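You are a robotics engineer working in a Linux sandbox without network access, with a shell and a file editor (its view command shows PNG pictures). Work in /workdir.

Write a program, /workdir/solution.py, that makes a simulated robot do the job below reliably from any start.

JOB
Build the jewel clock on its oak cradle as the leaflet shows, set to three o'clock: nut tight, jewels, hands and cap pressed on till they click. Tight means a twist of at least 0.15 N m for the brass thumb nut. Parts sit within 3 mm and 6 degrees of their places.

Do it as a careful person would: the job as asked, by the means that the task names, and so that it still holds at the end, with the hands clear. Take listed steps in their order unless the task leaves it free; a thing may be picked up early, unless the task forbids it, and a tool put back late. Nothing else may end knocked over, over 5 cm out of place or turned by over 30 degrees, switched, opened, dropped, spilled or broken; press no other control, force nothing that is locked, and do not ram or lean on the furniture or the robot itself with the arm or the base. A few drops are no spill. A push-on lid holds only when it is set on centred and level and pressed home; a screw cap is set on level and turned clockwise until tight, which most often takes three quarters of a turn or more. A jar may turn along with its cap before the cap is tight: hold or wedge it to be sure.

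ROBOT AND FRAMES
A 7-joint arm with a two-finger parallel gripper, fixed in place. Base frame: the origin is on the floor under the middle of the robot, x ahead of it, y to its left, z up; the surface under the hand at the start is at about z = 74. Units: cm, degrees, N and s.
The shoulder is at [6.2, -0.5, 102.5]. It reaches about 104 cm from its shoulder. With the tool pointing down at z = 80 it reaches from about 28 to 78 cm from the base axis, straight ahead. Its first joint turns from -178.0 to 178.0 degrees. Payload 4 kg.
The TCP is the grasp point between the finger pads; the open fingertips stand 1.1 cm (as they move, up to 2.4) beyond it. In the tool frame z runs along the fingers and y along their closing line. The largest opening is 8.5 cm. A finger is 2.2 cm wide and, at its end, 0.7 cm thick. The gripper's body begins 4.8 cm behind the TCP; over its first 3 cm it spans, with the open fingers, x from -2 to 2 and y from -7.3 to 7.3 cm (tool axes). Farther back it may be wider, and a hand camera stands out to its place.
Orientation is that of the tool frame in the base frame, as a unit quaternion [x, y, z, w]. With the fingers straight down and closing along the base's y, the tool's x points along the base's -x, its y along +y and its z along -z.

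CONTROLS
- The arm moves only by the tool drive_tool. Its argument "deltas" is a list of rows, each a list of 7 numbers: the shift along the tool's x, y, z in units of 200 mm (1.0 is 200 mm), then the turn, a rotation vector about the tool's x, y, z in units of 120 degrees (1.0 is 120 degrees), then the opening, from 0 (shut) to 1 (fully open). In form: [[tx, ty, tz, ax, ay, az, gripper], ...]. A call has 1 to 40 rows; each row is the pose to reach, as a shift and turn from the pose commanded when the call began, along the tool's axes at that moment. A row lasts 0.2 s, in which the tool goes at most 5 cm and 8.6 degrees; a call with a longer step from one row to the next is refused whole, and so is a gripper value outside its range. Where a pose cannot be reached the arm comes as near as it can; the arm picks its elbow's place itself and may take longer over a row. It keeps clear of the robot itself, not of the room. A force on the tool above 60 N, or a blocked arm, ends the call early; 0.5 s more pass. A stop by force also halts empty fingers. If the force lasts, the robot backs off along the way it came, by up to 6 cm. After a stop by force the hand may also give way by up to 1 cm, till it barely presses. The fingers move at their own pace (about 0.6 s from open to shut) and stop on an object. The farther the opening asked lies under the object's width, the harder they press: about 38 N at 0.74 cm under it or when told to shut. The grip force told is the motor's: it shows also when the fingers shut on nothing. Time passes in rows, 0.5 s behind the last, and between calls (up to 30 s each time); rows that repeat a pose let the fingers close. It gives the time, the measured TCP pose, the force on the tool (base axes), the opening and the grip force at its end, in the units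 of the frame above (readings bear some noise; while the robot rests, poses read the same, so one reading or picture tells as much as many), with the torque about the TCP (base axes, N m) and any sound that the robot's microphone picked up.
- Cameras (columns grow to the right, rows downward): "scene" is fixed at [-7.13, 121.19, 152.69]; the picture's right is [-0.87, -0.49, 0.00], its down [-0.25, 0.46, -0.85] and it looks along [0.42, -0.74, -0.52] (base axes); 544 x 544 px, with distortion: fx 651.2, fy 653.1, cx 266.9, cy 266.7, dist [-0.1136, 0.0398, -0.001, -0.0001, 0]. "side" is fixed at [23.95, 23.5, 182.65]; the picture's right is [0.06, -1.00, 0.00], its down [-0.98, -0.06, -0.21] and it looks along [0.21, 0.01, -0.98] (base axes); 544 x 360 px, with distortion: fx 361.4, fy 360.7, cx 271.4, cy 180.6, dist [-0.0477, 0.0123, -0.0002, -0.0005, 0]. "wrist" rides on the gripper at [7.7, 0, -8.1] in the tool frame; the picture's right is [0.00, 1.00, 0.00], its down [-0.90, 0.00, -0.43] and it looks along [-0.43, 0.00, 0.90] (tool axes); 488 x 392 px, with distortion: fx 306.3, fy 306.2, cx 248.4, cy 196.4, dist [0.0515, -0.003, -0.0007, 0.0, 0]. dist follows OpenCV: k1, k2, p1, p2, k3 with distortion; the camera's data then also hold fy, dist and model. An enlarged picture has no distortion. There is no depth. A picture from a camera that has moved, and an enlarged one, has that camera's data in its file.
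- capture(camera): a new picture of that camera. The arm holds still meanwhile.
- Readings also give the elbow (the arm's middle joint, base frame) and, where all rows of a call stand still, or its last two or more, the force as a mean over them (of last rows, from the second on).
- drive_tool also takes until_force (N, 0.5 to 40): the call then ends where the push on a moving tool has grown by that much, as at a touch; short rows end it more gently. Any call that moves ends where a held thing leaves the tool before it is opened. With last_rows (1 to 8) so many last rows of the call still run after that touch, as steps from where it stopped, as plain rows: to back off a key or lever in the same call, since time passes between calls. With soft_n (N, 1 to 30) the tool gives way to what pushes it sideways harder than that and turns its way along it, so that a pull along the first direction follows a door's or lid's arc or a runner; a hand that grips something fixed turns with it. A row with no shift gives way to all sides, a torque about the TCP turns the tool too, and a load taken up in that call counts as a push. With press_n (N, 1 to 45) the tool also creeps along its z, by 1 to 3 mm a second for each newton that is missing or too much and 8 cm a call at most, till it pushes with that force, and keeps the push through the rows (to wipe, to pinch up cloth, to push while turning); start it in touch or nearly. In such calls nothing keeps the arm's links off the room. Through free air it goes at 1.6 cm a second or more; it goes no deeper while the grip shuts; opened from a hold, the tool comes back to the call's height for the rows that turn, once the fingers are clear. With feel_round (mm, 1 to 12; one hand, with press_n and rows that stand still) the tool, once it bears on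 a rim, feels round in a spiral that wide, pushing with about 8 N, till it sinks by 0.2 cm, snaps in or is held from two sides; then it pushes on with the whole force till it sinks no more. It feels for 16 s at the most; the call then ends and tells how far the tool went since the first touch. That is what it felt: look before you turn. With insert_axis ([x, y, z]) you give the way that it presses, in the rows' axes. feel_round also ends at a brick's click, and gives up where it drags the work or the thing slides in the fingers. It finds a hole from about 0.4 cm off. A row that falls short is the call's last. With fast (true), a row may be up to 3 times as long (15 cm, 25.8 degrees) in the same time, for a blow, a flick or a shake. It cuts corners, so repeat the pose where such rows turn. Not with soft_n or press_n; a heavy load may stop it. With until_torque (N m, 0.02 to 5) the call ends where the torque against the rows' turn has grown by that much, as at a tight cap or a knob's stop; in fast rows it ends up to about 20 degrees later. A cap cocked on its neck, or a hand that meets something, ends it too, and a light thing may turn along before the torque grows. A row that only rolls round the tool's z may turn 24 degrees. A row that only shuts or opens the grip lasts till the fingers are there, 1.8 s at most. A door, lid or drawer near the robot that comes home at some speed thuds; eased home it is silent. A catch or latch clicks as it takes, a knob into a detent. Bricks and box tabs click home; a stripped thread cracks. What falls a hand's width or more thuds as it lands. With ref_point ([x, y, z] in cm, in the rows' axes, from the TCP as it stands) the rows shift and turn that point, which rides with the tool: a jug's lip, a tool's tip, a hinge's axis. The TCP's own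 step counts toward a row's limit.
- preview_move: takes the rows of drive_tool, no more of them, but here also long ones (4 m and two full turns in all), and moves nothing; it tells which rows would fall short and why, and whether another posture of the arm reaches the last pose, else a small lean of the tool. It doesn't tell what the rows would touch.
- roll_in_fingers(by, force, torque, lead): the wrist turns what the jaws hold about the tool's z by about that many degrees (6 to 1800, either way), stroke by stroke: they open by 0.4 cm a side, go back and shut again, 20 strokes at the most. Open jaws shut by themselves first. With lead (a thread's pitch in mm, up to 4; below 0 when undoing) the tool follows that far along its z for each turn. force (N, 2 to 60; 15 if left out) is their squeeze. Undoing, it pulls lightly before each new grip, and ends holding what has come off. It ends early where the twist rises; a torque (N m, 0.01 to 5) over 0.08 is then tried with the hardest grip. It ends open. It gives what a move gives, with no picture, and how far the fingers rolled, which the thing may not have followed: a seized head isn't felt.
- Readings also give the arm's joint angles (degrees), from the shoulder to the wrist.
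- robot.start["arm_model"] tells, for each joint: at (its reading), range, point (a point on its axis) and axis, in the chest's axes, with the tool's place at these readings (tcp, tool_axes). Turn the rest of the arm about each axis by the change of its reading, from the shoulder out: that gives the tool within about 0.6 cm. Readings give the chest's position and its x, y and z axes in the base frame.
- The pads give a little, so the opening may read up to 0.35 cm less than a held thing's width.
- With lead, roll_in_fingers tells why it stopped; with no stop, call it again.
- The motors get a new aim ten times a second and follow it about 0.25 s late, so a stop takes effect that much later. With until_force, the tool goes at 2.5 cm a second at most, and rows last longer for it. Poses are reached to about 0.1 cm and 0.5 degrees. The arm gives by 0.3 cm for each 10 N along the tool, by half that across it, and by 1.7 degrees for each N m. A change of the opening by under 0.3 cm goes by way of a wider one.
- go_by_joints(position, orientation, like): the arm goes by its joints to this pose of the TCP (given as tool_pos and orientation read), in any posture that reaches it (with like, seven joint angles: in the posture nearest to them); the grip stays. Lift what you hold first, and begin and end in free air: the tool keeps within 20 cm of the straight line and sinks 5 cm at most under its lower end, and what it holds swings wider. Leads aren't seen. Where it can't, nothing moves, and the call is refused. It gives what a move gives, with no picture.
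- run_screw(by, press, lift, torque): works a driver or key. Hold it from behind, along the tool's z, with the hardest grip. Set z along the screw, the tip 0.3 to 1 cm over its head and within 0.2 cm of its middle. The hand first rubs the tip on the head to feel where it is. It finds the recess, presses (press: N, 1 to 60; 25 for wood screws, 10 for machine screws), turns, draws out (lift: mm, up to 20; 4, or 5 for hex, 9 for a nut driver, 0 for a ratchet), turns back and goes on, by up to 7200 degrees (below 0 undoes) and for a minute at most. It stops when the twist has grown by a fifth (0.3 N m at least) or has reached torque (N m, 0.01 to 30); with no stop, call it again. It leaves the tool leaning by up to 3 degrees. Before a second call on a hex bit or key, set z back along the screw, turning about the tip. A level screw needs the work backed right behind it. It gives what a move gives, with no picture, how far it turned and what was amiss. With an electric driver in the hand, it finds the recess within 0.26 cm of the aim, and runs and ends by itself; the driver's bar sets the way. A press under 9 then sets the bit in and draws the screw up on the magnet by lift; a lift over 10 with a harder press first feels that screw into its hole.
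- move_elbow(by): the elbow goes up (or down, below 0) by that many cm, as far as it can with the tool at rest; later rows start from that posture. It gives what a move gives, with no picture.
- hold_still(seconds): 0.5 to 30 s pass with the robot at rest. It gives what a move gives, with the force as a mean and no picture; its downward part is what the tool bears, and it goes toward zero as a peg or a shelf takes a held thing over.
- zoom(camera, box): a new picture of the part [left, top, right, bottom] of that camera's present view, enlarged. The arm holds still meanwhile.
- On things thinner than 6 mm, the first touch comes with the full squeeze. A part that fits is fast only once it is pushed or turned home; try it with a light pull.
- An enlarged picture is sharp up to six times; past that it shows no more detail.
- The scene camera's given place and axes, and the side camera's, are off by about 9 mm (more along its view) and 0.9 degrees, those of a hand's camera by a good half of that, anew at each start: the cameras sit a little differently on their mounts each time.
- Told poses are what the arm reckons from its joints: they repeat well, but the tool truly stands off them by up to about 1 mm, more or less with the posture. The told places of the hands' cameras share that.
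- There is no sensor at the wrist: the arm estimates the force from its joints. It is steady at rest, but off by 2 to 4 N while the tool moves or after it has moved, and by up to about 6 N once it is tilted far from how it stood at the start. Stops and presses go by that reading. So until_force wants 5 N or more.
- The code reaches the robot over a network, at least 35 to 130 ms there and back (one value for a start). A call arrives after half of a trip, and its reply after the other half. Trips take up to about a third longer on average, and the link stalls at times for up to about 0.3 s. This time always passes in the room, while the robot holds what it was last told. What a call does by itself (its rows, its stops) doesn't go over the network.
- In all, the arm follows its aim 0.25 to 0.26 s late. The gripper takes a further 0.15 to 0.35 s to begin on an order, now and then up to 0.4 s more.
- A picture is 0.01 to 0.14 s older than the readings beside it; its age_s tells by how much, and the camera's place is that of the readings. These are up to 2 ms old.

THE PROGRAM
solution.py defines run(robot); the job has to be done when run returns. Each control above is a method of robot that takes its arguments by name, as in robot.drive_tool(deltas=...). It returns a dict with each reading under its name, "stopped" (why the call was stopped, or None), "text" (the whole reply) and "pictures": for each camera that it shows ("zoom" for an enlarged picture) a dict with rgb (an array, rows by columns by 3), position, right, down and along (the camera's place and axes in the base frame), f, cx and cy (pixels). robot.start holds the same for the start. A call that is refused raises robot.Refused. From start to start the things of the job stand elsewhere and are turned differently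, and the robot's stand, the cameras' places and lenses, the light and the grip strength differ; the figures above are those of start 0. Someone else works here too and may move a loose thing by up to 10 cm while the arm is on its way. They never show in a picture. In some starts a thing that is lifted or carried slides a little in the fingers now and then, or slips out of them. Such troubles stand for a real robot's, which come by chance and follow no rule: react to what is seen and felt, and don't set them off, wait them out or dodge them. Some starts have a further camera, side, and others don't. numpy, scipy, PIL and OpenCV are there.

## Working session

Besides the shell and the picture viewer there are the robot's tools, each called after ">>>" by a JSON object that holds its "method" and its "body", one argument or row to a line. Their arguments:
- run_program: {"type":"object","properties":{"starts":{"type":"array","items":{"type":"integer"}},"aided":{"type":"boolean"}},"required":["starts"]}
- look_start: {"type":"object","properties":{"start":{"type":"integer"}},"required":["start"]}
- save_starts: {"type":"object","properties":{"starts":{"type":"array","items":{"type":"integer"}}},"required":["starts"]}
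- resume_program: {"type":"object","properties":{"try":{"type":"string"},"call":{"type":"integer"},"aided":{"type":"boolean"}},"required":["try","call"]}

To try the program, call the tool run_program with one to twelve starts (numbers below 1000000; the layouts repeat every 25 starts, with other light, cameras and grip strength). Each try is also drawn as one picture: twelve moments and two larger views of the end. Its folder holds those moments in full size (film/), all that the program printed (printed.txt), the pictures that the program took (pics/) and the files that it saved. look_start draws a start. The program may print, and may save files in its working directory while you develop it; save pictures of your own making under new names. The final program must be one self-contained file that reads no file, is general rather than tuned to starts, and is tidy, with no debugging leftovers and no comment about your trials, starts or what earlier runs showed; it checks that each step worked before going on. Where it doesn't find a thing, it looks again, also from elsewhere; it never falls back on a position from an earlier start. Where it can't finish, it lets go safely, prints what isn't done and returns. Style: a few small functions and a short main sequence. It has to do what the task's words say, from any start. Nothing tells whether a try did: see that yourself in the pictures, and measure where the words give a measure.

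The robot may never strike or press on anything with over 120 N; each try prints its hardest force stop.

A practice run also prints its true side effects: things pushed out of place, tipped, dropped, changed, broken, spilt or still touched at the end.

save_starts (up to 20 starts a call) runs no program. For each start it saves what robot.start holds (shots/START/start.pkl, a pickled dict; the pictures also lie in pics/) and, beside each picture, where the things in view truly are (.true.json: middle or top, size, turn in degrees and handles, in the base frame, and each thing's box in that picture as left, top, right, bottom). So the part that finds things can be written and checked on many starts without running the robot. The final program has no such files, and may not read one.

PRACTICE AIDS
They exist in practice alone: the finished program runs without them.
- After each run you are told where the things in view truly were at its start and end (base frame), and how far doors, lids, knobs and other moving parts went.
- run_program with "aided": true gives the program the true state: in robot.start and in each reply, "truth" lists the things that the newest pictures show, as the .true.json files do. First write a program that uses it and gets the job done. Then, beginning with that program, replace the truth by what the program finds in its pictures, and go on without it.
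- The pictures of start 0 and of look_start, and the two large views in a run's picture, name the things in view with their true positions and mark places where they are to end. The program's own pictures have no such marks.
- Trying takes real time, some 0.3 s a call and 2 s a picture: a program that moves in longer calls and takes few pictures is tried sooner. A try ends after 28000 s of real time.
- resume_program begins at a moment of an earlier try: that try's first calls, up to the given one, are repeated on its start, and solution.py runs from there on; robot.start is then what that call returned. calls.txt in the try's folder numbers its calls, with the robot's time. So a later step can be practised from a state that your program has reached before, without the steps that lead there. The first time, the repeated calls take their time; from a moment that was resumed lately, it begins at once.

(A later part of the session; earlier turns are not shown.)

```bash
cd /workdir && cat src/j_fit.py src/z_dev.py ofl.py t28.py
```

```text
# ---------------------------------------------------------------- fitting a part

def look_in_hand(bench, views):
    """Measures how the part now sits in the fingers: it may have turned as they shut, or slid since."""
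    part, tool = bench.part, views[0].tool
    pivot = apply(bench.held, part.middle)
    rolls = (0, -14, 14) if part.keep < 0 else (0,)
    yaws = (0, -4, 4) if part.folds > 1 else (0,)
    guesses = [tool @ pose(pivot + slide * Z, (roll, pitch, 0)) @ pose(-pivot) @ bench.held @ pose(turn=yaw * Z)
               for slide in (0, 0.5, 1.0) for pitch in (0, -10, 10) for roll in rolls for yaw in yaws]
    T, share = track(views, part.shape, guesses, 0.7, (0, 0, 10, 0.7, 0.7, 99 * (part.folds < 2)))
    trace("in hand", share, rel(inv(tool) @ T @ inv(bench.held) @ pose(pivot), pose(pivot)), bench.arm.width)
    if share < FAINT:
        raise Trouble("it does not show clearly in the fingers")
    bench.held = inv(tool) @ T
    for view in views:
        view.covers.append((part.shape, T))


def tool_on_seat(bench):
    """Where the tool stands when its load is seated; a round part is turned so that the fingers have room."""
    part, posts = bench.part, bench.posts()
    pads = hand_points(part.width, 0.8)[0]
    tools = [bench.seat(part) @ pose(turn=spin * Z) @ inv(bench.held) for spin in ([0] if part.folds else range(0, 360, 15))]
    posts = posts[(posts[:, 3] > apply(tools[0], pads)[:, 2].min() + 0.3) & (norm(posts[:, :2] - bench.seat(part)[:2, 3]) > 2)]

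    def cost(tool):
        room = (norm(apply(tool, pads[pads[:, 2] > 1.5])[:, None, :2] - posts[:, :2]) - posts[:, 2]).min(initial=0.9)
        return abs(tilt_and_heading(tool)[1]) / 100 - 3 * room + 9 * (not workable(tool))

    return min(tools, key=cost)


def line_up(bench):
    """Hangs the part over its seat, looks at both, and returns the tool's pose that seats it."""
    arm, part = bench.arm, bench.part
    tool, height = tool_on_seat(bench), part.entry + (1.3 if part.folds > 1 else 1.8)
    bench.travel(nudged(tool, height * Z))
    for _ in range(3):
        if abs(arm.width - part.width) > 0.45:
            raise Trouble("it is no longer between the fingers")
        middle = apply(arm.at @ bench.held, part.middle)
        views = [arm.picture(middle - 1.5 * Z, 8 if part.clicks or part.folds else 4.5),
                 arm.picture(middle, min(part.width / 2 + 1.2, 4) if part.folds < 2 else 5)]
        look_in_hand(bench, views)
        if part.mark:
            clock, share = track(views[:1], part.mark, [bench.clock], 0.6, SLIDE if part.mark in (POCKET, FACE) else SLIDE[:5] + (99,))
            trace("mark", share, rel(clock, bench.clock))
            if share < 0.3:
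                raise Trouble("its seat is not where it was")
            bench.clock = clock
        now, seat = arm.at @ bench.held, bench.seat(part)
        if not part.folds:
            seat = nudged(now, (seat - now)[:3, 3], swing(now[:3, 2], Z))
        tool = seat @ inv(bench.held)
        off = inv(arm.at) @ nudged(tool, height * Z)
        if norm(tilt_and_heading(tool)[0]) > 42 or not reachable(tool):
            raise Trouble("it sits askew in the fingers")
        if norm(off[:3, 3]) < 0.6 and norm(turn_of(off)) < 8:
            break
        arm.move(nudged(tool, height * Z))
    return tool


def push_on(bench, tool):
    """Lowers the part onto its seat, feeling for the hole if it catches; returns whether it got there."""
    arm, part, snaps = bench.arm, bench.part, bench.arm.snaps

    def gap():
        return arm.reading()[2, 3] - tool[2, 3] - part.short

    def home():
        return arm.snaps > snaps if part.clicks else gap() < 0.3

    arm.move(nudged(tool, (part.entry + 0.5) * Z))
    arm.move(nudged(tool, (part.short - 0.3) * Z), step=0.2, until_force=7); say(arm, "in"); trace("gap", gap(), (arm.reading() - tool)[:2, 3])
    if part.keep < 0:  # a thin part that is past the shaft's tip slides down by itself
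        return gap() + part.short < part.entry - 1.2
    for push in (12, 18):
        if home():
            break
        if gap() < 0.3:
            arm.move(nudged(arm.at, -0.8 * Z), step=0.1, until_force=push)
        else:
            arm.drive([arm.at] * 3, press_n=push - 3, feel_round=2.5, insert_axis=(-arm.at[2, :3]).tolist())
        say(arm, f"push {push}"); trace("gap", gap(), (arm.reading() - tool)[:2, 3])
    return home()


def mount(bench):
    """Puts the held part on its seat and lets go of it."""
    arm, part = bench.arm, bench.part
    for _ in range(3):
        if push_on(bench, line_up(bench)):
            if part.shape is NUT:  # a quarter turn starts it on the thread
                axis = bench.clock[:3, 3]
                arm.drive([pose(axis - 0.008 * k * Z, -6.5 * k * Z) @ pose(-axis) @ arm.at for k in range(1, 15)])
                say(arm, "first turn")
            let_go(bench, 0.8); say(arm, "let go")
            return
        arm.move(nudged(arm.at, (part.entry + 1) * Z), step=0.5)
    raise Trouble("it does not go on")


def stroke(arm):
    """Turns the nut on in steps; returns whether it stood fast, so that the grip rose and fell over two of its corners."""
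    widths = [arm.width]
    for _ in range(13):
        arm.roll(18)
        widths.append(arm.width)
        changes = np.diff(widths)
        if min(changes.clip(0).sum(), -changes.clip(max=0).sum()) > 0.2:
            trace("tight", np.array(widths), arm.reply["gripper_force"], arm.reply["wrist_torque"][2])
            return True
    trace("stroke", np.array(widths), arm.reply["gripper_force"], arm.reply["wrist_torque"][2])
    return False


def tighten(bench):
    """Runs the nut down till the fingers slip round it: squeezing with about 25 N, that takes about 0.3 N m."""
    arm, axis = bench.arm, bench.clock[:3, 3]
    grasp = pointing(axis + (2.17 + fingertip(2.35)) * Z, azimuth(axis) + 120)
    arm.opening = 3.5
    bench.travel(nudged(grasp, 2 * Z))
    for _ in range(20):
        arm.move(grasp, step=1)
        arm.grip(max(0, 2.3 - 30 / arm.strength))
        if abs(arm.width - 2.3) > 0.3:
            arm.grip(3.5)
            raise Trouble("the fingers missed it")
        tight = stroke(arm)
        arm.grip(3.5)
        if tight:
            return
        arm.roll((tilt_and_heading(arm.at)[1] - 120 + 330) % 360 - 330)
    raise Trouble("it does not come tight")


def press_on_top(bench, part):
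    """Presses on a part with the fingertips."""
    arm, seat, snaps = bench.arm, bench.seat(part)[:3, 3], bench.arm.snaps
    top = 1.6 if part.shape is MOVEMENT else part.corners[:, 2].max()
    tools = [pointing(seat + top * Z, azimuth(seat), lean) @ pose(-fingertip(part.straddle) * Z) for lean in (0, 8)]
    tool = max(tools, key=workable)
    arm.opening = part.straddle
    bench.travel(nudged(tool, (part.entry + 0.8) * Z))
    for push in (8, 13, 18) if part.clicks else (7,):
        arm.move(nudged(tool, -(0.04 * push) * Z), step=0.2 if push < 9 else 0.1, until_force=push); say(arm, f"tamp {part.name} {push}")
        trace("top", arm.reading()[2, 3] - tool[2, 3])
        if arm.snaps > snaps:
            break
    bench.rise()


def is_near(T, seat, part, rise):
    """Whether a part lies on its seat, or at most rise above it."""
    off = inv(seat) @ T
    askew = tilt_of(off) > 3 + 11 * rise or part.folds > 1 and abs(turn_of(off)[2]) > 4.5
    return norm(off[:2, 3]) < 0.4 and -0.35 < off[2, 3] < rise and not askew


def on_seat(bench, part, rise=0.22):
    """Measures the part on its seat from two sides, and with it where the clock now stands; returns its pose or None."""
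    views = bench.look_at(apply(bench.seat(part), part.middle), np.clip(part.radius + 2, 5.5, 10))
    if bench.has(FACE):
        bench.clock = track(views, FACE, [bench.clock], 0.5, SLIDE)[0]
    shape, seat = (BARE_SHAFT, bench.clock) if part.shape is MOVEMENT else (part.shape, bench.seat(part))
    guesses = [seat @ pose(turn=yaw * Z) for yaw in (range(0, 360, 2) if part.kind == "hand" else [0])]
    T = shown(views, shape, best_fit(views, shape, search(views, shape, guesses, 0.4, 1.0)[:5] + [seat], (0, 0, 0, 2, 2, 0)))
    trace("seated", part.name, support(views, shape, T)[0], rel(T, seat))
    if support(views, shape, T)[0] < CLEAR or not is_near(T, seat, part, rise):
        return None
    if part.shape in (MOVEMENT, FACE):
        bench.clock = nudged(bench.clock, (T - seat)[:3, 3] * (1, 1, 0), turn_of(T @ inv(seat)) * Z * (part.shape is FACE))
    elif part.shape is RING:
        bench.clock = track(views, BARE_SHAFT, [bench.clock], 0.4, SLIDE[:5] + (99,))[0]
    elif part.shape in (NUT, HOUR, MINUTE):
        bench.runout = (apply(inv(bench.clock), T[:3, 3]) * (1, 1, 0)).clip(-0.15, 0.15); trace("runout", bench.runout)
    return T


def check_time(bench, part, T):
    """Takes a clock hand off again if it does not point to its hour."""
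    error = turn_of(inv(bench.seat(part)) @ T)[2]
    if abs(error) > 4:
        level = bench.seat(part) @ pose(turn=error * Z)
        holds = [pointing((part.keep + fingertip(part.width)) * Z, heading) for heading in FLATS]
        pick(bench, part, level, min(holds, key=lambda G: abs(tilt_and_heading(level @ G)[1])), twist=8)
        raise Trouble("it points the wrong way")


def secure(bench, part):
    """Makes sure that the part is home; for a jewel, its click tells that."""
    if part.shape is NUT:
        tighten(bench)
        find_clock(bench)
    bench.rise()
    if part.shape is JEWEL:
        return
    T = on_seat(bench, part)
    if T is None:
        press_on_top(bench, part)
        T = on_seat(bench, part)
    if T is None:
        raise Trouble("it is not on its seat")
    if part.kind == "hand":
        check_time(bench, part, T)


def loose_catches(bench):
    return sum(part.clicks for part in bench.fitted()) - (bench.arm.snaps - bench.arm.pops)


def review(bench):
    """Looks the clock over: what has come off is to be done again, and what has not clicked is pressed home."""
    views, rises = bench.look_at(bench.clock[:3, 3] + Z, 9.5), {}
    bench.clock = track(views, FACE, [bench.clock], 0.5, SLIDE)[0]
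    for part in [part for part in bench.fitted()[::-1] if part.clicks]:
        T = shown(views, part.shape, refine(views, part.shape, bench.seat(part), LEVEL))
        trace("review", part.name, support(views, part.shape, T)[0], rel(T, bench.seat(part))[[0, 1, 2, 5]])
        if support(views, part.shape, T)[0] > CLEAR and is_near(T, bench.seat(part), part, 0.6):
            rises[part] = (T - bench.seat(part))[2, 3]
            for view in views:
                view.covers.append((part.shape, T))
        elif loose_catches(bench) > 0:
            bench.todo = [other for other in PARTS if other in bench.todo or other is part]
            bench.lost_at = bench.seat(part)[:3, 3]
    covered = {HOUR: bench.has(MINUTE), MINUTE: bench.has(CAP)}
    for part in sorted(rises, key=rises.get, reverse=True):
        if loose_catches(bench) > 0 and not covered.get(part.shape):
            press_on_top(bench, part)
    if bench.lost_at is not None:
        bench.survey.look_around(bench.lost_at)


# ---- development hooks
import os, pickle, time, traceback, base64, zlib
np.set_printoptions(precision=2, suppress=True, linewidth=170)
LOG = []
TAG = ['']
CALLS = [0]
def trace(*a):
    TEXT.append(' '.join(str(x) for x in [f'[{CALLS[0]}]', *[round(float(x), 2) if isinstance(x, (float, np.floating)) else x for x in a]]))
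    if os.environ.get('ECHO'): print(TEXT[-1])
TEXT = []
_vinit = View.__init__
def _logged(self, picture, mount, fix, width):
    _vinit(self, picture, mount, fix, width)
    self.n = len(LOG)
    LOG.append(dict(picture={k: v for k, v in picture.items() if k != 'rgb'}, png=cv2.imencode('.png', picture['rgb'])[1].tobytes(), mount=mount, fix=fix, width=width, tag=TAG[0], call=CALLS[0], fits=[]))
View.__init__ = _logged
STATE = {}
def dump():
    pickle.dump((LOG, STATE), open('log.pkl', 'wb')); open('trace.txt', 'w').write('\n'.join(TEXT) + '\n')
def shown(views, shape, T):
    name = [k for k, v in globals().items() if v is shape]
    for v in views:
        if hasattr(v, 'n') and v.n < len(LOG): LOG[v.n]['fits'].append((v.outline(shape, T)[1]))
    return T
def rel(T, ref=np.eye(4)):
    D = inv(ref) @ T
    return np.r_[D[:3, 3], turn_of(D)].round(2)
class Proxy:
    def __init__(self, robot, verbose=False):
        self._r, self.start, self.Refused, self.verbose = robot, robot.start, robot.Refused, verbose
    def __getattr__(self, name):
        def call(**k):
            r = getattr(self._r, name)(**k)
            CALLS[0] += 1
            STATE.setdefault('calls', []).append((CALLS[0], name, {a: b for a, b in k.items() if a != 'deltas'}, r['text']))
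            return r
        return call
def say(arm, what):
    r = arm.reply
    skip = ('tool_pos','force','wrist_torque','grip_width','gripper_force','stopped','text','pictures','orientation','joint angles','elbow','chest position','chest axes','clock',"joints allow a turn about the tool's z of")
    extra = [l for l in r['text'].split('\n') if l.split(':')[0] not in skip]
    text = '|'.join(l for l in extra if not l.startswith('mean force')).replace("; the commanded pose now lies on the row's line, as far along as the tool got", '').replace('the force on the tool changed by as much as was asked', 'FORCE').replace('; the commanded pose is now the measured one', '').replace('the torque grew by the amount asked', 'TORQUE')
    trace(what, 'F', r['force'], 'Tz', r['wrist_torque'][2], 'w', r['grip_width'], text[:300])
def checkpoint(bench, name):
    a = bench.arm
    maps = {k: zlib.compress((np.where(m > 0.15, m, 0).clip(0, 2.5) * 20000).astype(np.uint16).tobytes()) for k, m in bench.survey.maps.items()}
    w = a.robot.start['pictures']['wrist']
    STATE.setdefault('ck', {})[CALLS[0]] = dict(name=name, arm={k: v for k, v in vars(a).items() if k != 'robot'} | dict(reply={k: v for k, v in a.reply.items() if k != 'pictures'}),
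        wrist={**w, 'rgb': np.zeros(w['rgb'].shape[:2] + (0,))}, maps=maps, rounds=bench.survey.rounds, gains=bench.survey.gains, todo=[p.name for p in bench.todo],
        bench={k: v for k, v in vars(bench).items() if k not in ('arm', 'survey', 'todo', 'part')} | dict(part=bench.part and bench.part.name), extra=dict(EXTRA))
    trace('==', name, a.reply['clock'], 'J3', a.reply['joint angles'][2])
EXTRA = {}
def restore(robot, blob):
    call, c = pickle.loads(base64.b64decode(blob))
    CALLS[0] = call
    p = Proxy(robot); p.start = {**robot.start, 'pictures': {'wrist': c['wrist']}}
    a = Arm.__new__(Arm); vars(a).update(c['arm']); a.robot = p; a.strength = getattr(a, 'strength', 37)
    if 'clicks' in c['arm']: a.snaps, a.pops = a.clicks, 0; c['bench']['runout'] = np.array([-0.08, 0, 0])
    b = Bench.__new__(Bench); vars(b).update(c['bench']); b.arm = a
    b.tried = getattr(b, 'tried', []); b.parked = getattr(b, 'parked', []); b.leaflet = LEAFLET; a.knocks = 0; b.part = b.part and [q for q in PARTS if q.name == b.part][0]
    b.survey = Survey(a, b.frame); b.survey.rounds = c['rounds']; b.survey.gains = c.get('gains', np.ones(3) / 255)
    b.survey.maps = {k: np.resize(np.r_[np.frombuffer(zlib.decompress(m), np.uint16), np.zeros(PLAN.size)], PLAN.shape[:2]) / 20000 for k, m in c['maps'].items()}
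    b.todo = [q for q in PARTS if q.name in c['todo']]
    EXTRA.update(c['extra'])
    return b
from lib import *
import pickle, glob, json
def load(folder):
    L,S=pickle.load(open(folder+'/log.pkl','rb'))
    return L,S
def view(e):
    p=dict(e['picture']); p['rgb']=cv2.imdecode(np.frombuffer(e['png'],np.uint8),1)
    v=View(p,e['mount'],e['fix'],e['width']); LOG.clear(); v.tag=e['tag']; return v
def bgr(v): return np.ascontiguousarray(v.rgb[...,::-1])
def sheet(ims,out,cols=3,scale=1):
    ims=[cv2.resize(i,None,fx=scale,fy=scale,interpolation=cv2.INTER_AREA if scale<1 else cv2.INTER_CUBIC) for i in ims]
    H=max(i.shape[0] for i in ims); W=max(i.shape[1] for i in ims); rows=(len(ims)+cols-1)//cols
    M=np.zeros((rows*H,cols*W,3),np.uint8)
    for k,i in enumerate(ims):
        r,c=divmod(k,cols); M[r*H:r*H+i.shape[0],c*W:c*W+i.shape[1]]=i
        cv2.putText(M,str(k),(c*W+4,r*H+16),0,0.5,(0,255,255),1)
    cv2.imwrite(out,M)
def draw(im,v,shape,T,col=(0,255,0)):
    _,px,_,_=v.outline(shape,T)
    for p in px: cv2.circle(im,tuple(np.round(p*16).astype(int)),8,col,-1,cv2.LINE_AA,4)
    return im
def bench_at(run, call):
    L,S=load('runs/'+run); blob=base64.b64encode(pickle.dumps((call,S['ck'][call])))
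    class R: start={}; Refused=Exception
    return restore(R, blob), L
def views_at(L,a,b): return [view(e) for e in L if a<=e['call']<=b]
def part_named(n): return [p for p in PARTS if p.name==n][0]
# re-run all recognitions of round parts (and hands) on logged pictures; compare with what was accepted
from ofl import *
import re,sys,time
from multiprocessing import Pool
def job(run):
    L,S=load(run); out=[]
    if 'ck' not in S: return out
    lines=[l for l in open(run+'/trace.txt').read().split('\n') if l]; first=None
    for i,l in enumerate(lines):
        t=l.split(); call=int(t[0][1:-1])
        if t[1]=='try': first=call
        if t[1]!='recognise': continue
        m=re.search(r'recognise (.*) (True|False) ([\d.]+) \[(.*)\]',l); p=part_named(m[1])
        if p.folds>1 or (p.kind=='hand')!=(sys.argv[1]=='hand'): continue
        nx=[x.split()[1] for x in lines[i+1:i+5] if x.split()[1] not in('colour','hub')]
        ck=max(c for c in S['ck'] if c<=call)
        class R: start={}; Refused=Exception
        b=restore(R,base64.b64encode(pickle.dumps((ck,S['ck'][ck]))))
        es=[e for e in L if first<e['call']<=call]; spot=[e['spot'] for e in es if 'spot' in e][-1]
        V=[view(e) for e in es]; TEXT.clear()
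        T,share=recognise(V,b,p,spot); v=np.array(m[4].split(),float); old=b.frame@pose(v[:3],v[3:])
        ok=bool(nx) and nx[0]=='hold'; again=bool(nx) and nx[0]=='recognise'
        d=None if T is None else (round(norm(apply(T,p.middle)-apply(old,p.middle)),2),round(norm(swing(T[:3,2],old[:3,2]))),round(tilt_of(T)))
        out.append((run[5:],call,p.name,len(V),float(m[3]),round(share,2),'ok' if ok else 'again' if again else 'no',d,v[:2].round(1).tolist()))
    return out
runs=[r for a in sys.argv[2:] for r in sorted(glob.glob(f'runs/{a}*'))]
with Pool(2) as P: R=[x for o in P.map(job,runs,1) for x in o]
pickle.dump(R,open('cache/t28.pkl','wb'))
for x in R:
    if x[6]=='ok' and (x[7] is None or x[7][0]>0.2 or x[7][1]>8) or x[6]=='no' and (x[7] is not None or x[5]>0.36) or x[6]=='again' and x[7] is not None and x[7][1]>8: print(x)
print(len(R), 'lowest accepted', sorted((x[5],x[2]) for x in R if x[6]=='ok')[:12])
```

```bash
cd /workdir && cat src/e_setup.py src/f_survey.py src/g_parts.py; cat fin.py; cat src/head.txt head.txt 2>/dev/null; cat mk.sh; nproc
```

```text
# ---------------------------------------------------------------- getting to know the bench

def overhead(arm, point, height):
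    """A whole picture taken straight down, with the point in its upper part, clear of the fingers."""
    lean = np.degrees(np.arccos(arm.mount[2, 2]))
    inward = min(norm((point - SHOULDER)[:2]) - 0.27 * height, 70)
    spot = np.r_[SHOULDER[:2], point[2] + height] + inward * toward(azimuth(point))
    return pointing(spot, azimuth(point), lean) @ pose(-arm.mount[:3, 3])


def find_cradle(arm):
    """Looks down where the scene camera points, then around there, until the cradle shows."""
    scene, top = arm.robot.start["pictures"]["scene"], 77.5
    middle = scene["position"] + scene["along"] * (top - scene["position"][2]) / scene["along"][2]
    for k, (turn, radius) in enumerate([(5, 60), (30, 60), (-20, 60), (5, 45), (5, 75), (55, 60), (-45, 60)]):
        spot = np.r_[SHOULDER[:2], top] + radius * toward(azimuth(middle) + turn)
        (arm.move if k else arm.unwind)(overhead(arm, spot, 45))
        view = arm.picture()
        guesses = search([view], CRADLE, [pose(spot, yaw * Z) for yaw in range(0, 360, 3)], 20)
        rough = best_fit([view], CRADLE, guesses[:8], LEVEL)
        if support([view], CRADLE, rough)[0] > 0.45:
            return rough
    raise Trouble("the cradle is not to be seen")


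def feel_height(arm, point):
    """Touches a level surface near the point with shut fingers and returns its height."""
    arm.opening = 0
    above = pointing(point + (fingertip(0) + 0.8) * Z, azimuth(point))
    arm.move(nudged(above, 3 * Z), above)
    for _ in range(4):  # a stop well short of the surface is only noise
        felt = arm.move(nudged(above, -2.2 * Z), step=0.1, until_force=6)
        height = arm.picture().tool[2, 3] - fingertip(0)
        if height < point[2] + 0.2:
            break
    arm.move(nudged(above, 6 * Z))
    if not felt:
        raise Trouble("the cradle's top was not felt")
    return height


def calibrate(arm, cradle):
    """Fits the camera's true seat on the hand and the cradle's pose to views of the pocket from all round."""
    views, matches, mounts = [], [], []
    arm.opening = FULL_OPENING
    for distance, heading, lean, aside in [(30, 0, 0, 11), (30, 0, 0, -11), (19, 0, 0, 0), (21, 80, 0, 0),
                                           (21, -80, 0, 0), (23, 0, 22, 0)]:
        arm.move(arm.viewpoint(cradle[:3, 3], distance, heading, lean, aside))
        view = arm.picture(apply(cradle, 0.8 * X), 6)
        guesses = [nudged(cradle, rise * Z, yaw * Z) for rise in (-1, 0, 1) for yaw in (-2, 0, 2)]
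        seen = best_fit([view], POCKET, search([view], POCKET, guesses, 2.5), LEVEL)
        if support([view], POCKET, seen)[0] > 0.5:
            points, pixels, normals, _, offsets, strengths = view.match(POCKET, seen, 2)
            matches.append((apply(inv(seen), points), pixels + normals * offsets[:, None], normals * strengths[:, None]))
            views.append(view)
            mounts.append(inv(arm.reading()) @ view.told)
    if len(views) < 5:
        raise Trouble("the cradle's pocket does not show clearly")

    def misses(x):
        for view in views:
            view.camera = view.told @ pose(x[:3], x[3:6])
        T = nudged(cradle, x[6:9], x[9] * Z)
        return np.concatenate([((v.project(apply(T, p)) - at) * n).sum(1) for v, (p, at, n) in zip(views, matches)])

    mean = np.mean(mounts, 0)
    arm.mount = pose(mean[:3, 3], turn_of(mean))
    x = least_squares(misses, np.zeros(10), loss="soft_l1").x
    trace("calibrated", x, np.std(misses(x)))
    rise = feel_height(arm, apply(nudged(cradle, x[6:9], x[9] * Z), -6 * X)) - cradle[2, 3]
    x = np.insert(least_squares(lambda x: misses(np.insert(x, 8, rise)), np.delete(x, 8), loss="soft_l1").x, 8, rise)
    arm.fix = pose(x[:3], x[3:6])
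    trace("calibrated", x, np.std(misses(x)))
    return nudged(cradle, x[6:9], x[9] * Z)


# ---------------------------------------------------------------- the survey: where each kind of part may lie

PER_CM = 6
PLAN = np.stack(np.meshgrid(np.arange(-22, 28, 1 / PER_CM), np.arange(-57, 57, 1 / PER_CM), BOARD_Z + 0.7, indexing="ij"), -1)[:, :, 0]
ON_CLOCK = (abs(PLAN[..., 0] - 1) < 10.5) & (abs(PLAN[..., 1]) < 9.5)
PLAN[ON_CLOCK, 2] = 1.3
ON_BOARD = (abs(PLAN[..., 0]) < 14) & (abs(abs(PLAN[..., 1]) - 25) < 13)
WOOD = np.array([0.86, 0.725, 0.51])
HUES = {"red": 33, "orange": 56, "yellow": 89, "green": 140, "blue": -73, "purple": -42}


def blurred(image, cm):
    return cv2.GaussianBlur(image, (0, 0), cm * PER_CM)


def all_round(image, radius):
    """For each spot, the values at twelve places round it, in rising order."""
    image = blurred(image, 0.1 * radius)
    return np.sort([np.roll(image, np.round(toward(a)[:2] * radius * PER_CM).astype(int), (0, 1)) for a in range(0, 360, 30)], 0)


def stands_out(image, radius, around):
    return blurred(image, 0.45 * radius) - all_round(image, around)[-3]


def tint(lab, hue, spread=12):
    return norm(lab[..., 1:]) * np.exp(-0.5 * (wrap(np.degrees(np.arctan2(lab[..., 2], lab[..., 1])) - hue) / spread) ** 2)


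def without_glare(image):
    """Fills the white spot that the light leaves on a glossy top."""
    return cv2.morphologyEx(image, cv2.MORPH_CLOSE, cv2.getStructuringElement(cv2.MORPH_ELLIPSE, (9, 9)))


def likenesses(lab):
    """For each kind of part, how much each spot of a plan view looks like it; 1 is a good match."""
    light, colour = lab[..., 0], norm(lab[..., 1:])
    rubber = np.exp(-(norm((lab - np.float32([46, 33, 26])) * np.float32([0.5, 1, 1])) / 17) ** 2)
    jewels = {name: stands_out(without_glare(tint(lab, hue)), 1, 1.9) / 45 for name, hue in HUES.items()}
    peaks = {name: cv2.dilate(likeness, np.ones((PER_CM + 1,) * 2)) for name, likeness in jewels.items()}
    return {**{name: jewels[name] * (peaks[name] == np.max([*peaks.values()], 0)) for name in HUES},
            "cap": stands_out(without_glare(tint(lab, 5, 15)), 0.7, 1.5) / 35,
            "ring": stands_out(rubber, 1.2, 2.1) / 0.7,
            "washer": stands_out(light - 2 * colour, 1.2, 2.2) / 45,
            "nut": np.minimum(stands_out(-light, 0.3, 0.85), blurred(tint(lab, 92, 20), 0.7) - 12) / 25,
            "hand": np.minimum(stands_out(-light, 0.7, 1.6), stands_out(-light - 2 * colour, 0.7, 1.6)) / 35,
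            "movement": stands_out(-light - colour, 2.6, 5) / 45,
            "face": all_round(tint(lab, -40, 25), 4.6)[3] / 18}


def plan_view(view, cradle):
    """The picture laid flat on the bench in the cradle's frame, where it holds, and the gains that make the board's colour true."""
    pixels = view.project(apply(cradle, PLAN)).astype(np.float32)
    finger_row = view.project(apply(view.tool, [1.3, 4, 1.3]))[1]
    seen = (pixels > 8).all(-1) & (pixels < (view.size[0] - 8, finger_row - 8)).all(-1)
    rgb = cv2.remap(view.rgb, pixels[..., 0], pixels[..., 1], cv2.INTER_LINEAR, borderMode=cv2.BORDER_REPLICATE)
    gains = WOOD / np.median(rgb[ON_BOARD & seen], 0)
    return to_lab(rgb * gains), seen, gains


class Survey:
    """Maps of the likeness to each kind of part over the bench."""

    def __init__(self, arm, cradle):
        self.arm, self.cradle, self.maps, self.gains, self.rounds = arm, cradle, {}, None, 0
        x, y = PLAN[..., 0], PLAN[..., 1]
        self.open = (x > TABLE_EDGE) & (y > WALL + 4) & ((y < 42) | (x < 0))

    def look(self, spots):
        self.arm.opening = FULL_OPENING
        self.arm.move(nudged(self.arm.at, max(0, self.cradle[2, 3] + 15 - self.arm.at[2, 3]) * Z))
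        fresh, covered = {}, False
        for spot in apply(self.cradle, np.maximum(apply(inv(self.cradle), spots), (-99, WALL + 13, -99))):
            self.arm.straighten(self.cradle[:3, 3])
            self.arm.move(overhead(self.arm, spot, 42))
            lab, seen, self.gains = plan_view(self.arm.picture(), self.cradle)
            covered = covered | seen
            for kind, likeness in likenesses(lab).items():
                fresh[kind] = np.maximum(fresh.get(kind, 0), likeness * seen * self.open)
        self.maps = {kind: np.where(covered, fresh[kind], self.maps.get(kind, 0)) for kind in fresh}

    def look_around(self, point):
        self.look([point + side * toward(azimuth(point) + 90) for side in (-9, 9)])

    def look_everywhere(self):
        """Each round looks from other places, so that glare and shadows move."""
        shift = 6 * toward(130 * self.rounds) * (self.rounds > 0)
        self.rounds += 1
        places = [(8, 16), (4, 42), (-16, 42), (-18, 16), (-18, -10), (-16, -34), (4, -40), (8, -16)]
        self.look([apply(self.cradle, shift + (x, y, BOARD_Z)) for x, y in places])

    def near(self, point, radius):
        return norm((apply(self.cradle, PLAN) - point)[..., :2]) < radius

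    def forget(self, point, radius):
        near = self.near(point, radius)
        for likeness in self.maps.values():
            likeness[near] = 0

    def expect(self, kind, point):
        self.maps[kind] = np.maximum(self.maps[kind], blurred(self.near(point, 0.5) * 6.0, 0.4))

    def spots(self, kind, least):
        """The likely places of a kind of part, best first, and their likenesses."""
        likeness = self.maps[kind]
        peak = (likeness == cv2.dilate(likeness, np.ones((3 * PER_CM + 1,) * 2))) & (likeness > least)
        order = np.argsort(-likeness[peak])
        return apply(self.cradle, PLAN[peak][order]), likeness[peak][order]


# ---------------------------------------------------------------- the parts, in the leaflet's order

@dataclass(eq=False)
class Part:
    name: str
    kind: str            # which map of the survey shows it
    shape: Shape
    turns: list          # the ways it may lie
    seat: np.ndarray     # its place in the clock's frame
    mark: Shape          # what shows that place while the part hangs over it
    entry: float         # how far above its seat it comes free
    width: float         # across the round side that the fingers take
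    side: tuple          # from where to where that side reaches, along the part's axis
    keep: float          # the fingers stay above this height of the part while they fit it
    folds: int = 0       # in how many turns about its axis it looks much the same; 0 if its turn is free
    slack: float = 40    # how far askew it may be let go and still fall upright
    short: float = 0     # how far above its seat it is let go
    shut: float = 0      # the opening asked while it is held
    straddle: float = 0  # the opening with which the fingertips press on its top
    clicks: bool = False

    @property
    def middle(self):
        return np.mean(self.side) * Z

    @property
    def radius(self):
        return norm(self.shape.corners[:, :2]).max()

    @property
    def corners(self):
        """The shape's corners and the middle of its foot."""
        return np.r_[self.shape.corners, [0 * Z]]


def turns(yaws, *tilts):
    return [pose(turn=yaw * Z) @ pose(turn=tilt) for tilt in tilts for yaw in yaws]


def propped(yaws, *steeper):
    tips = [*product([15], range(0, 360, 90)), *product(steeper, range(0, 360, 45))]
    return [tilt @ T for T in turns(yaws, 0 * X) for tilt in turns([0], 0 * X, *[tip * toward(a) for tip, a in tips])]


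FLAT = turns([0], 0 * X) + turns(range(0, 360, 15), *np.outer((22, 45, 68, 90), Y))
TUMBLED = FLAT + turns([0], 180 * X) + turns(range(0, 360, 15), *np.outer((112, 133, 157), Y))
ASKEW = [(0, 0), (-9, 0), (-18, 0), (18, 0), (8, 180), (-15, 180), (-8, 35), (-8, -35), *product((8, -22, -67), (90, -90))]
STREWN = [T @ pose(turn=roll * X) for pitch, roll in ASKEW for T in turns(range(0, 360, 5), pitch * Y)]

PARTS = [
    Part("movement", "movement", MOVEMENT, propped(range(0, 90, 6), 28) + turns(range(0, 360, 6), 90 * X), pose(-2 * Z), POCKET,
         entry=2.0, width=0.8, side=(2.5, 4.6), keep=2.5, folds=4, slack=15, straddle=1.3),
    Part("rubber ring", "ring", RING, FLAT, pose(-0.4 * Z), SHAFT_IN_POCKET,
         entry=5.6, width=2.35, side=(-0.3, 0.4), keep=-0.3, short=0.75, shut=1.8, straddle=1.2),
    Part("face", "face", FACE, propped(range(0, 30, 3)), pose(), None,
         entry=5.2, width=4.4, side=(0.75, 1.6), keep=0.75, folds=12, slack=15, straddle=1.5),
    Part("washer", "washer", WASHER, FLAT, pose(1.6 * Z), SHAFT_IN_BOSS,
         entry=3.6, width=2.75, side=(-0.3, 0.4), keep=-0.3, short=0.75, straddle=1.2),
    Part("nut", "nut", NUT, FLAT, pose(2.0 * Z), SHAFT_IN_BOSS,
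         entry=3.2, width=2.35, side=(0, 0.8), keep=0.1, short=0.5, straddle=1.2),
    *[Part(f"{colour} jewel at {hour or 12}", colour, JEWEL, TUMBLED, pose(SOCKETS[hour]), FACE,
           entry=0.5, width=2.0, side=(0.15, 1.24), keep=0.6, slack=20, clicks=True) for hour, colour in enumerate(2 * list(HUES))],
    Part("hour hand", "hand", HOUR, STREWN, pose(2.95 * Z, -90 * Z), FACE,
         entry=2.3, width=1.6, side=(0.1, 0.85), keep=0.2, folds=1, straddle=0.75, clicks=True),
    Part("minute hand", "hand", MINUTE, STREWN, pose(3.85 * Z), FACE,
         entry=1.4, width=1.6, side=(0.1, 0.85), keep=0.2, folds=1, straddle=0.55, clicks=True),
    Part("cap", "cap", CAP, TUMBLED, pose(4.8 * Z), FACE,
         entry=0.5, width=1.35, side=(0, 0.95), keep=0.15, slack=25, clicks=True),
]
"""Builds final.py from src without the development hooks."""
import ast, glob, re
src = ''.join(open(f).read() for f in sorted(glob.glob('src/[a-y]_*.py')))
def dev(node):
    text = ast.unparse(node)
    return bool(re.match(r'(trace|say|checkpoint)\(|TAG\[0\] =|LOG and |note = ', text))
lines = src.split('\n')
off = [0]
for l in lines: off.append(off[-1] + len(l) + 1)
span = lambda n: (off[n.lineno - 1] + n.col_offset, off[n.end_lineno - 1] + n.end_col_offset)
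cuts = []
for n in ast.walk(ast.parse(src)):
    if isinstance(n, (ast.Expr, ast.Assign)) and dev(n): cuts.append((*span(n), '\0'))
    if isinstance(n, ast.Call) and getattr(n.func, 'id', '') == 'shown':
        a, b = span(n); c, d = span(n.args[2]); cuts += [(a, c, ''), (d, b, '')]
gone = [c for c in cuts if c[2]]
cuts = [c for c in cuts if c[2] or not any(a <= c[0] < b for a, b, _ in gone)]
for a, b, new in sorted(cuts, reverse=True): src = src[:a] + new + src[b:]
src = re.sub(r'; \0', '', src)
src = re.sub(r'\n *\0(?=\n)', '', src)
assert '\0' not in src, [l for l in src.split('\n') if '\0' in l]
src = src[:src.index('\n\ndef run(robot)')].replace('def main(robot)', 'def run(robot)')
src = src.replace('restore(robot, BLOB) if BLOB else set_up(Arm(Proxy(robot)))', 'set_up(Arm(robot))')
src = open('head.txt').read() + src
open('final.py', 'w').write(src)
ast.parse(src); print(len(src.split('\n')), 'lines; longest', max(map(len, src.split('\n'))))
for w in ('trace', 'say(', 'shown(', 'LOG', 'TAG', 'BLOB', 'open(', 'pickle'): assert w not in src, w
"""Builds the jewel clock on its cradle and sets it to three o'clock.

The hand's camera is calibrated on the cradle's pocket and a survey maps where the parts lie. Then, in the
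leaflet's order, each part is found by fitting its outline to close pictures, turned upright if need be,
measured again in the fingers, set on its seat by feel, and checked by its click or in a picture.
"""
#!/bin/bash
# dev build: all of src + an experiment file; with RUN CALL also the checkpoint to resume from
cat src/[a-y]_*.py src/z_dev.py > lib.py; cp lib.py solution.py
python3 - "$2" "$3" >> solution.py <<'PY'
import sys,pickle,base64
if sys.argv[1]:
    S=pickle.load(open(f'runs/{sys.argv[1]}/log.pkl','rb'))[1]; n=int(sys.argv[2])
    print('BLOB =',repr(base64.b64encode(pickle.dumps((n,S['ck'][n])))))
else: print('BLOB = None')
PY
cat $1 >> solution.py; python3 -c "import ast;ast.parse(open('solution.py').read())"; date
2
```

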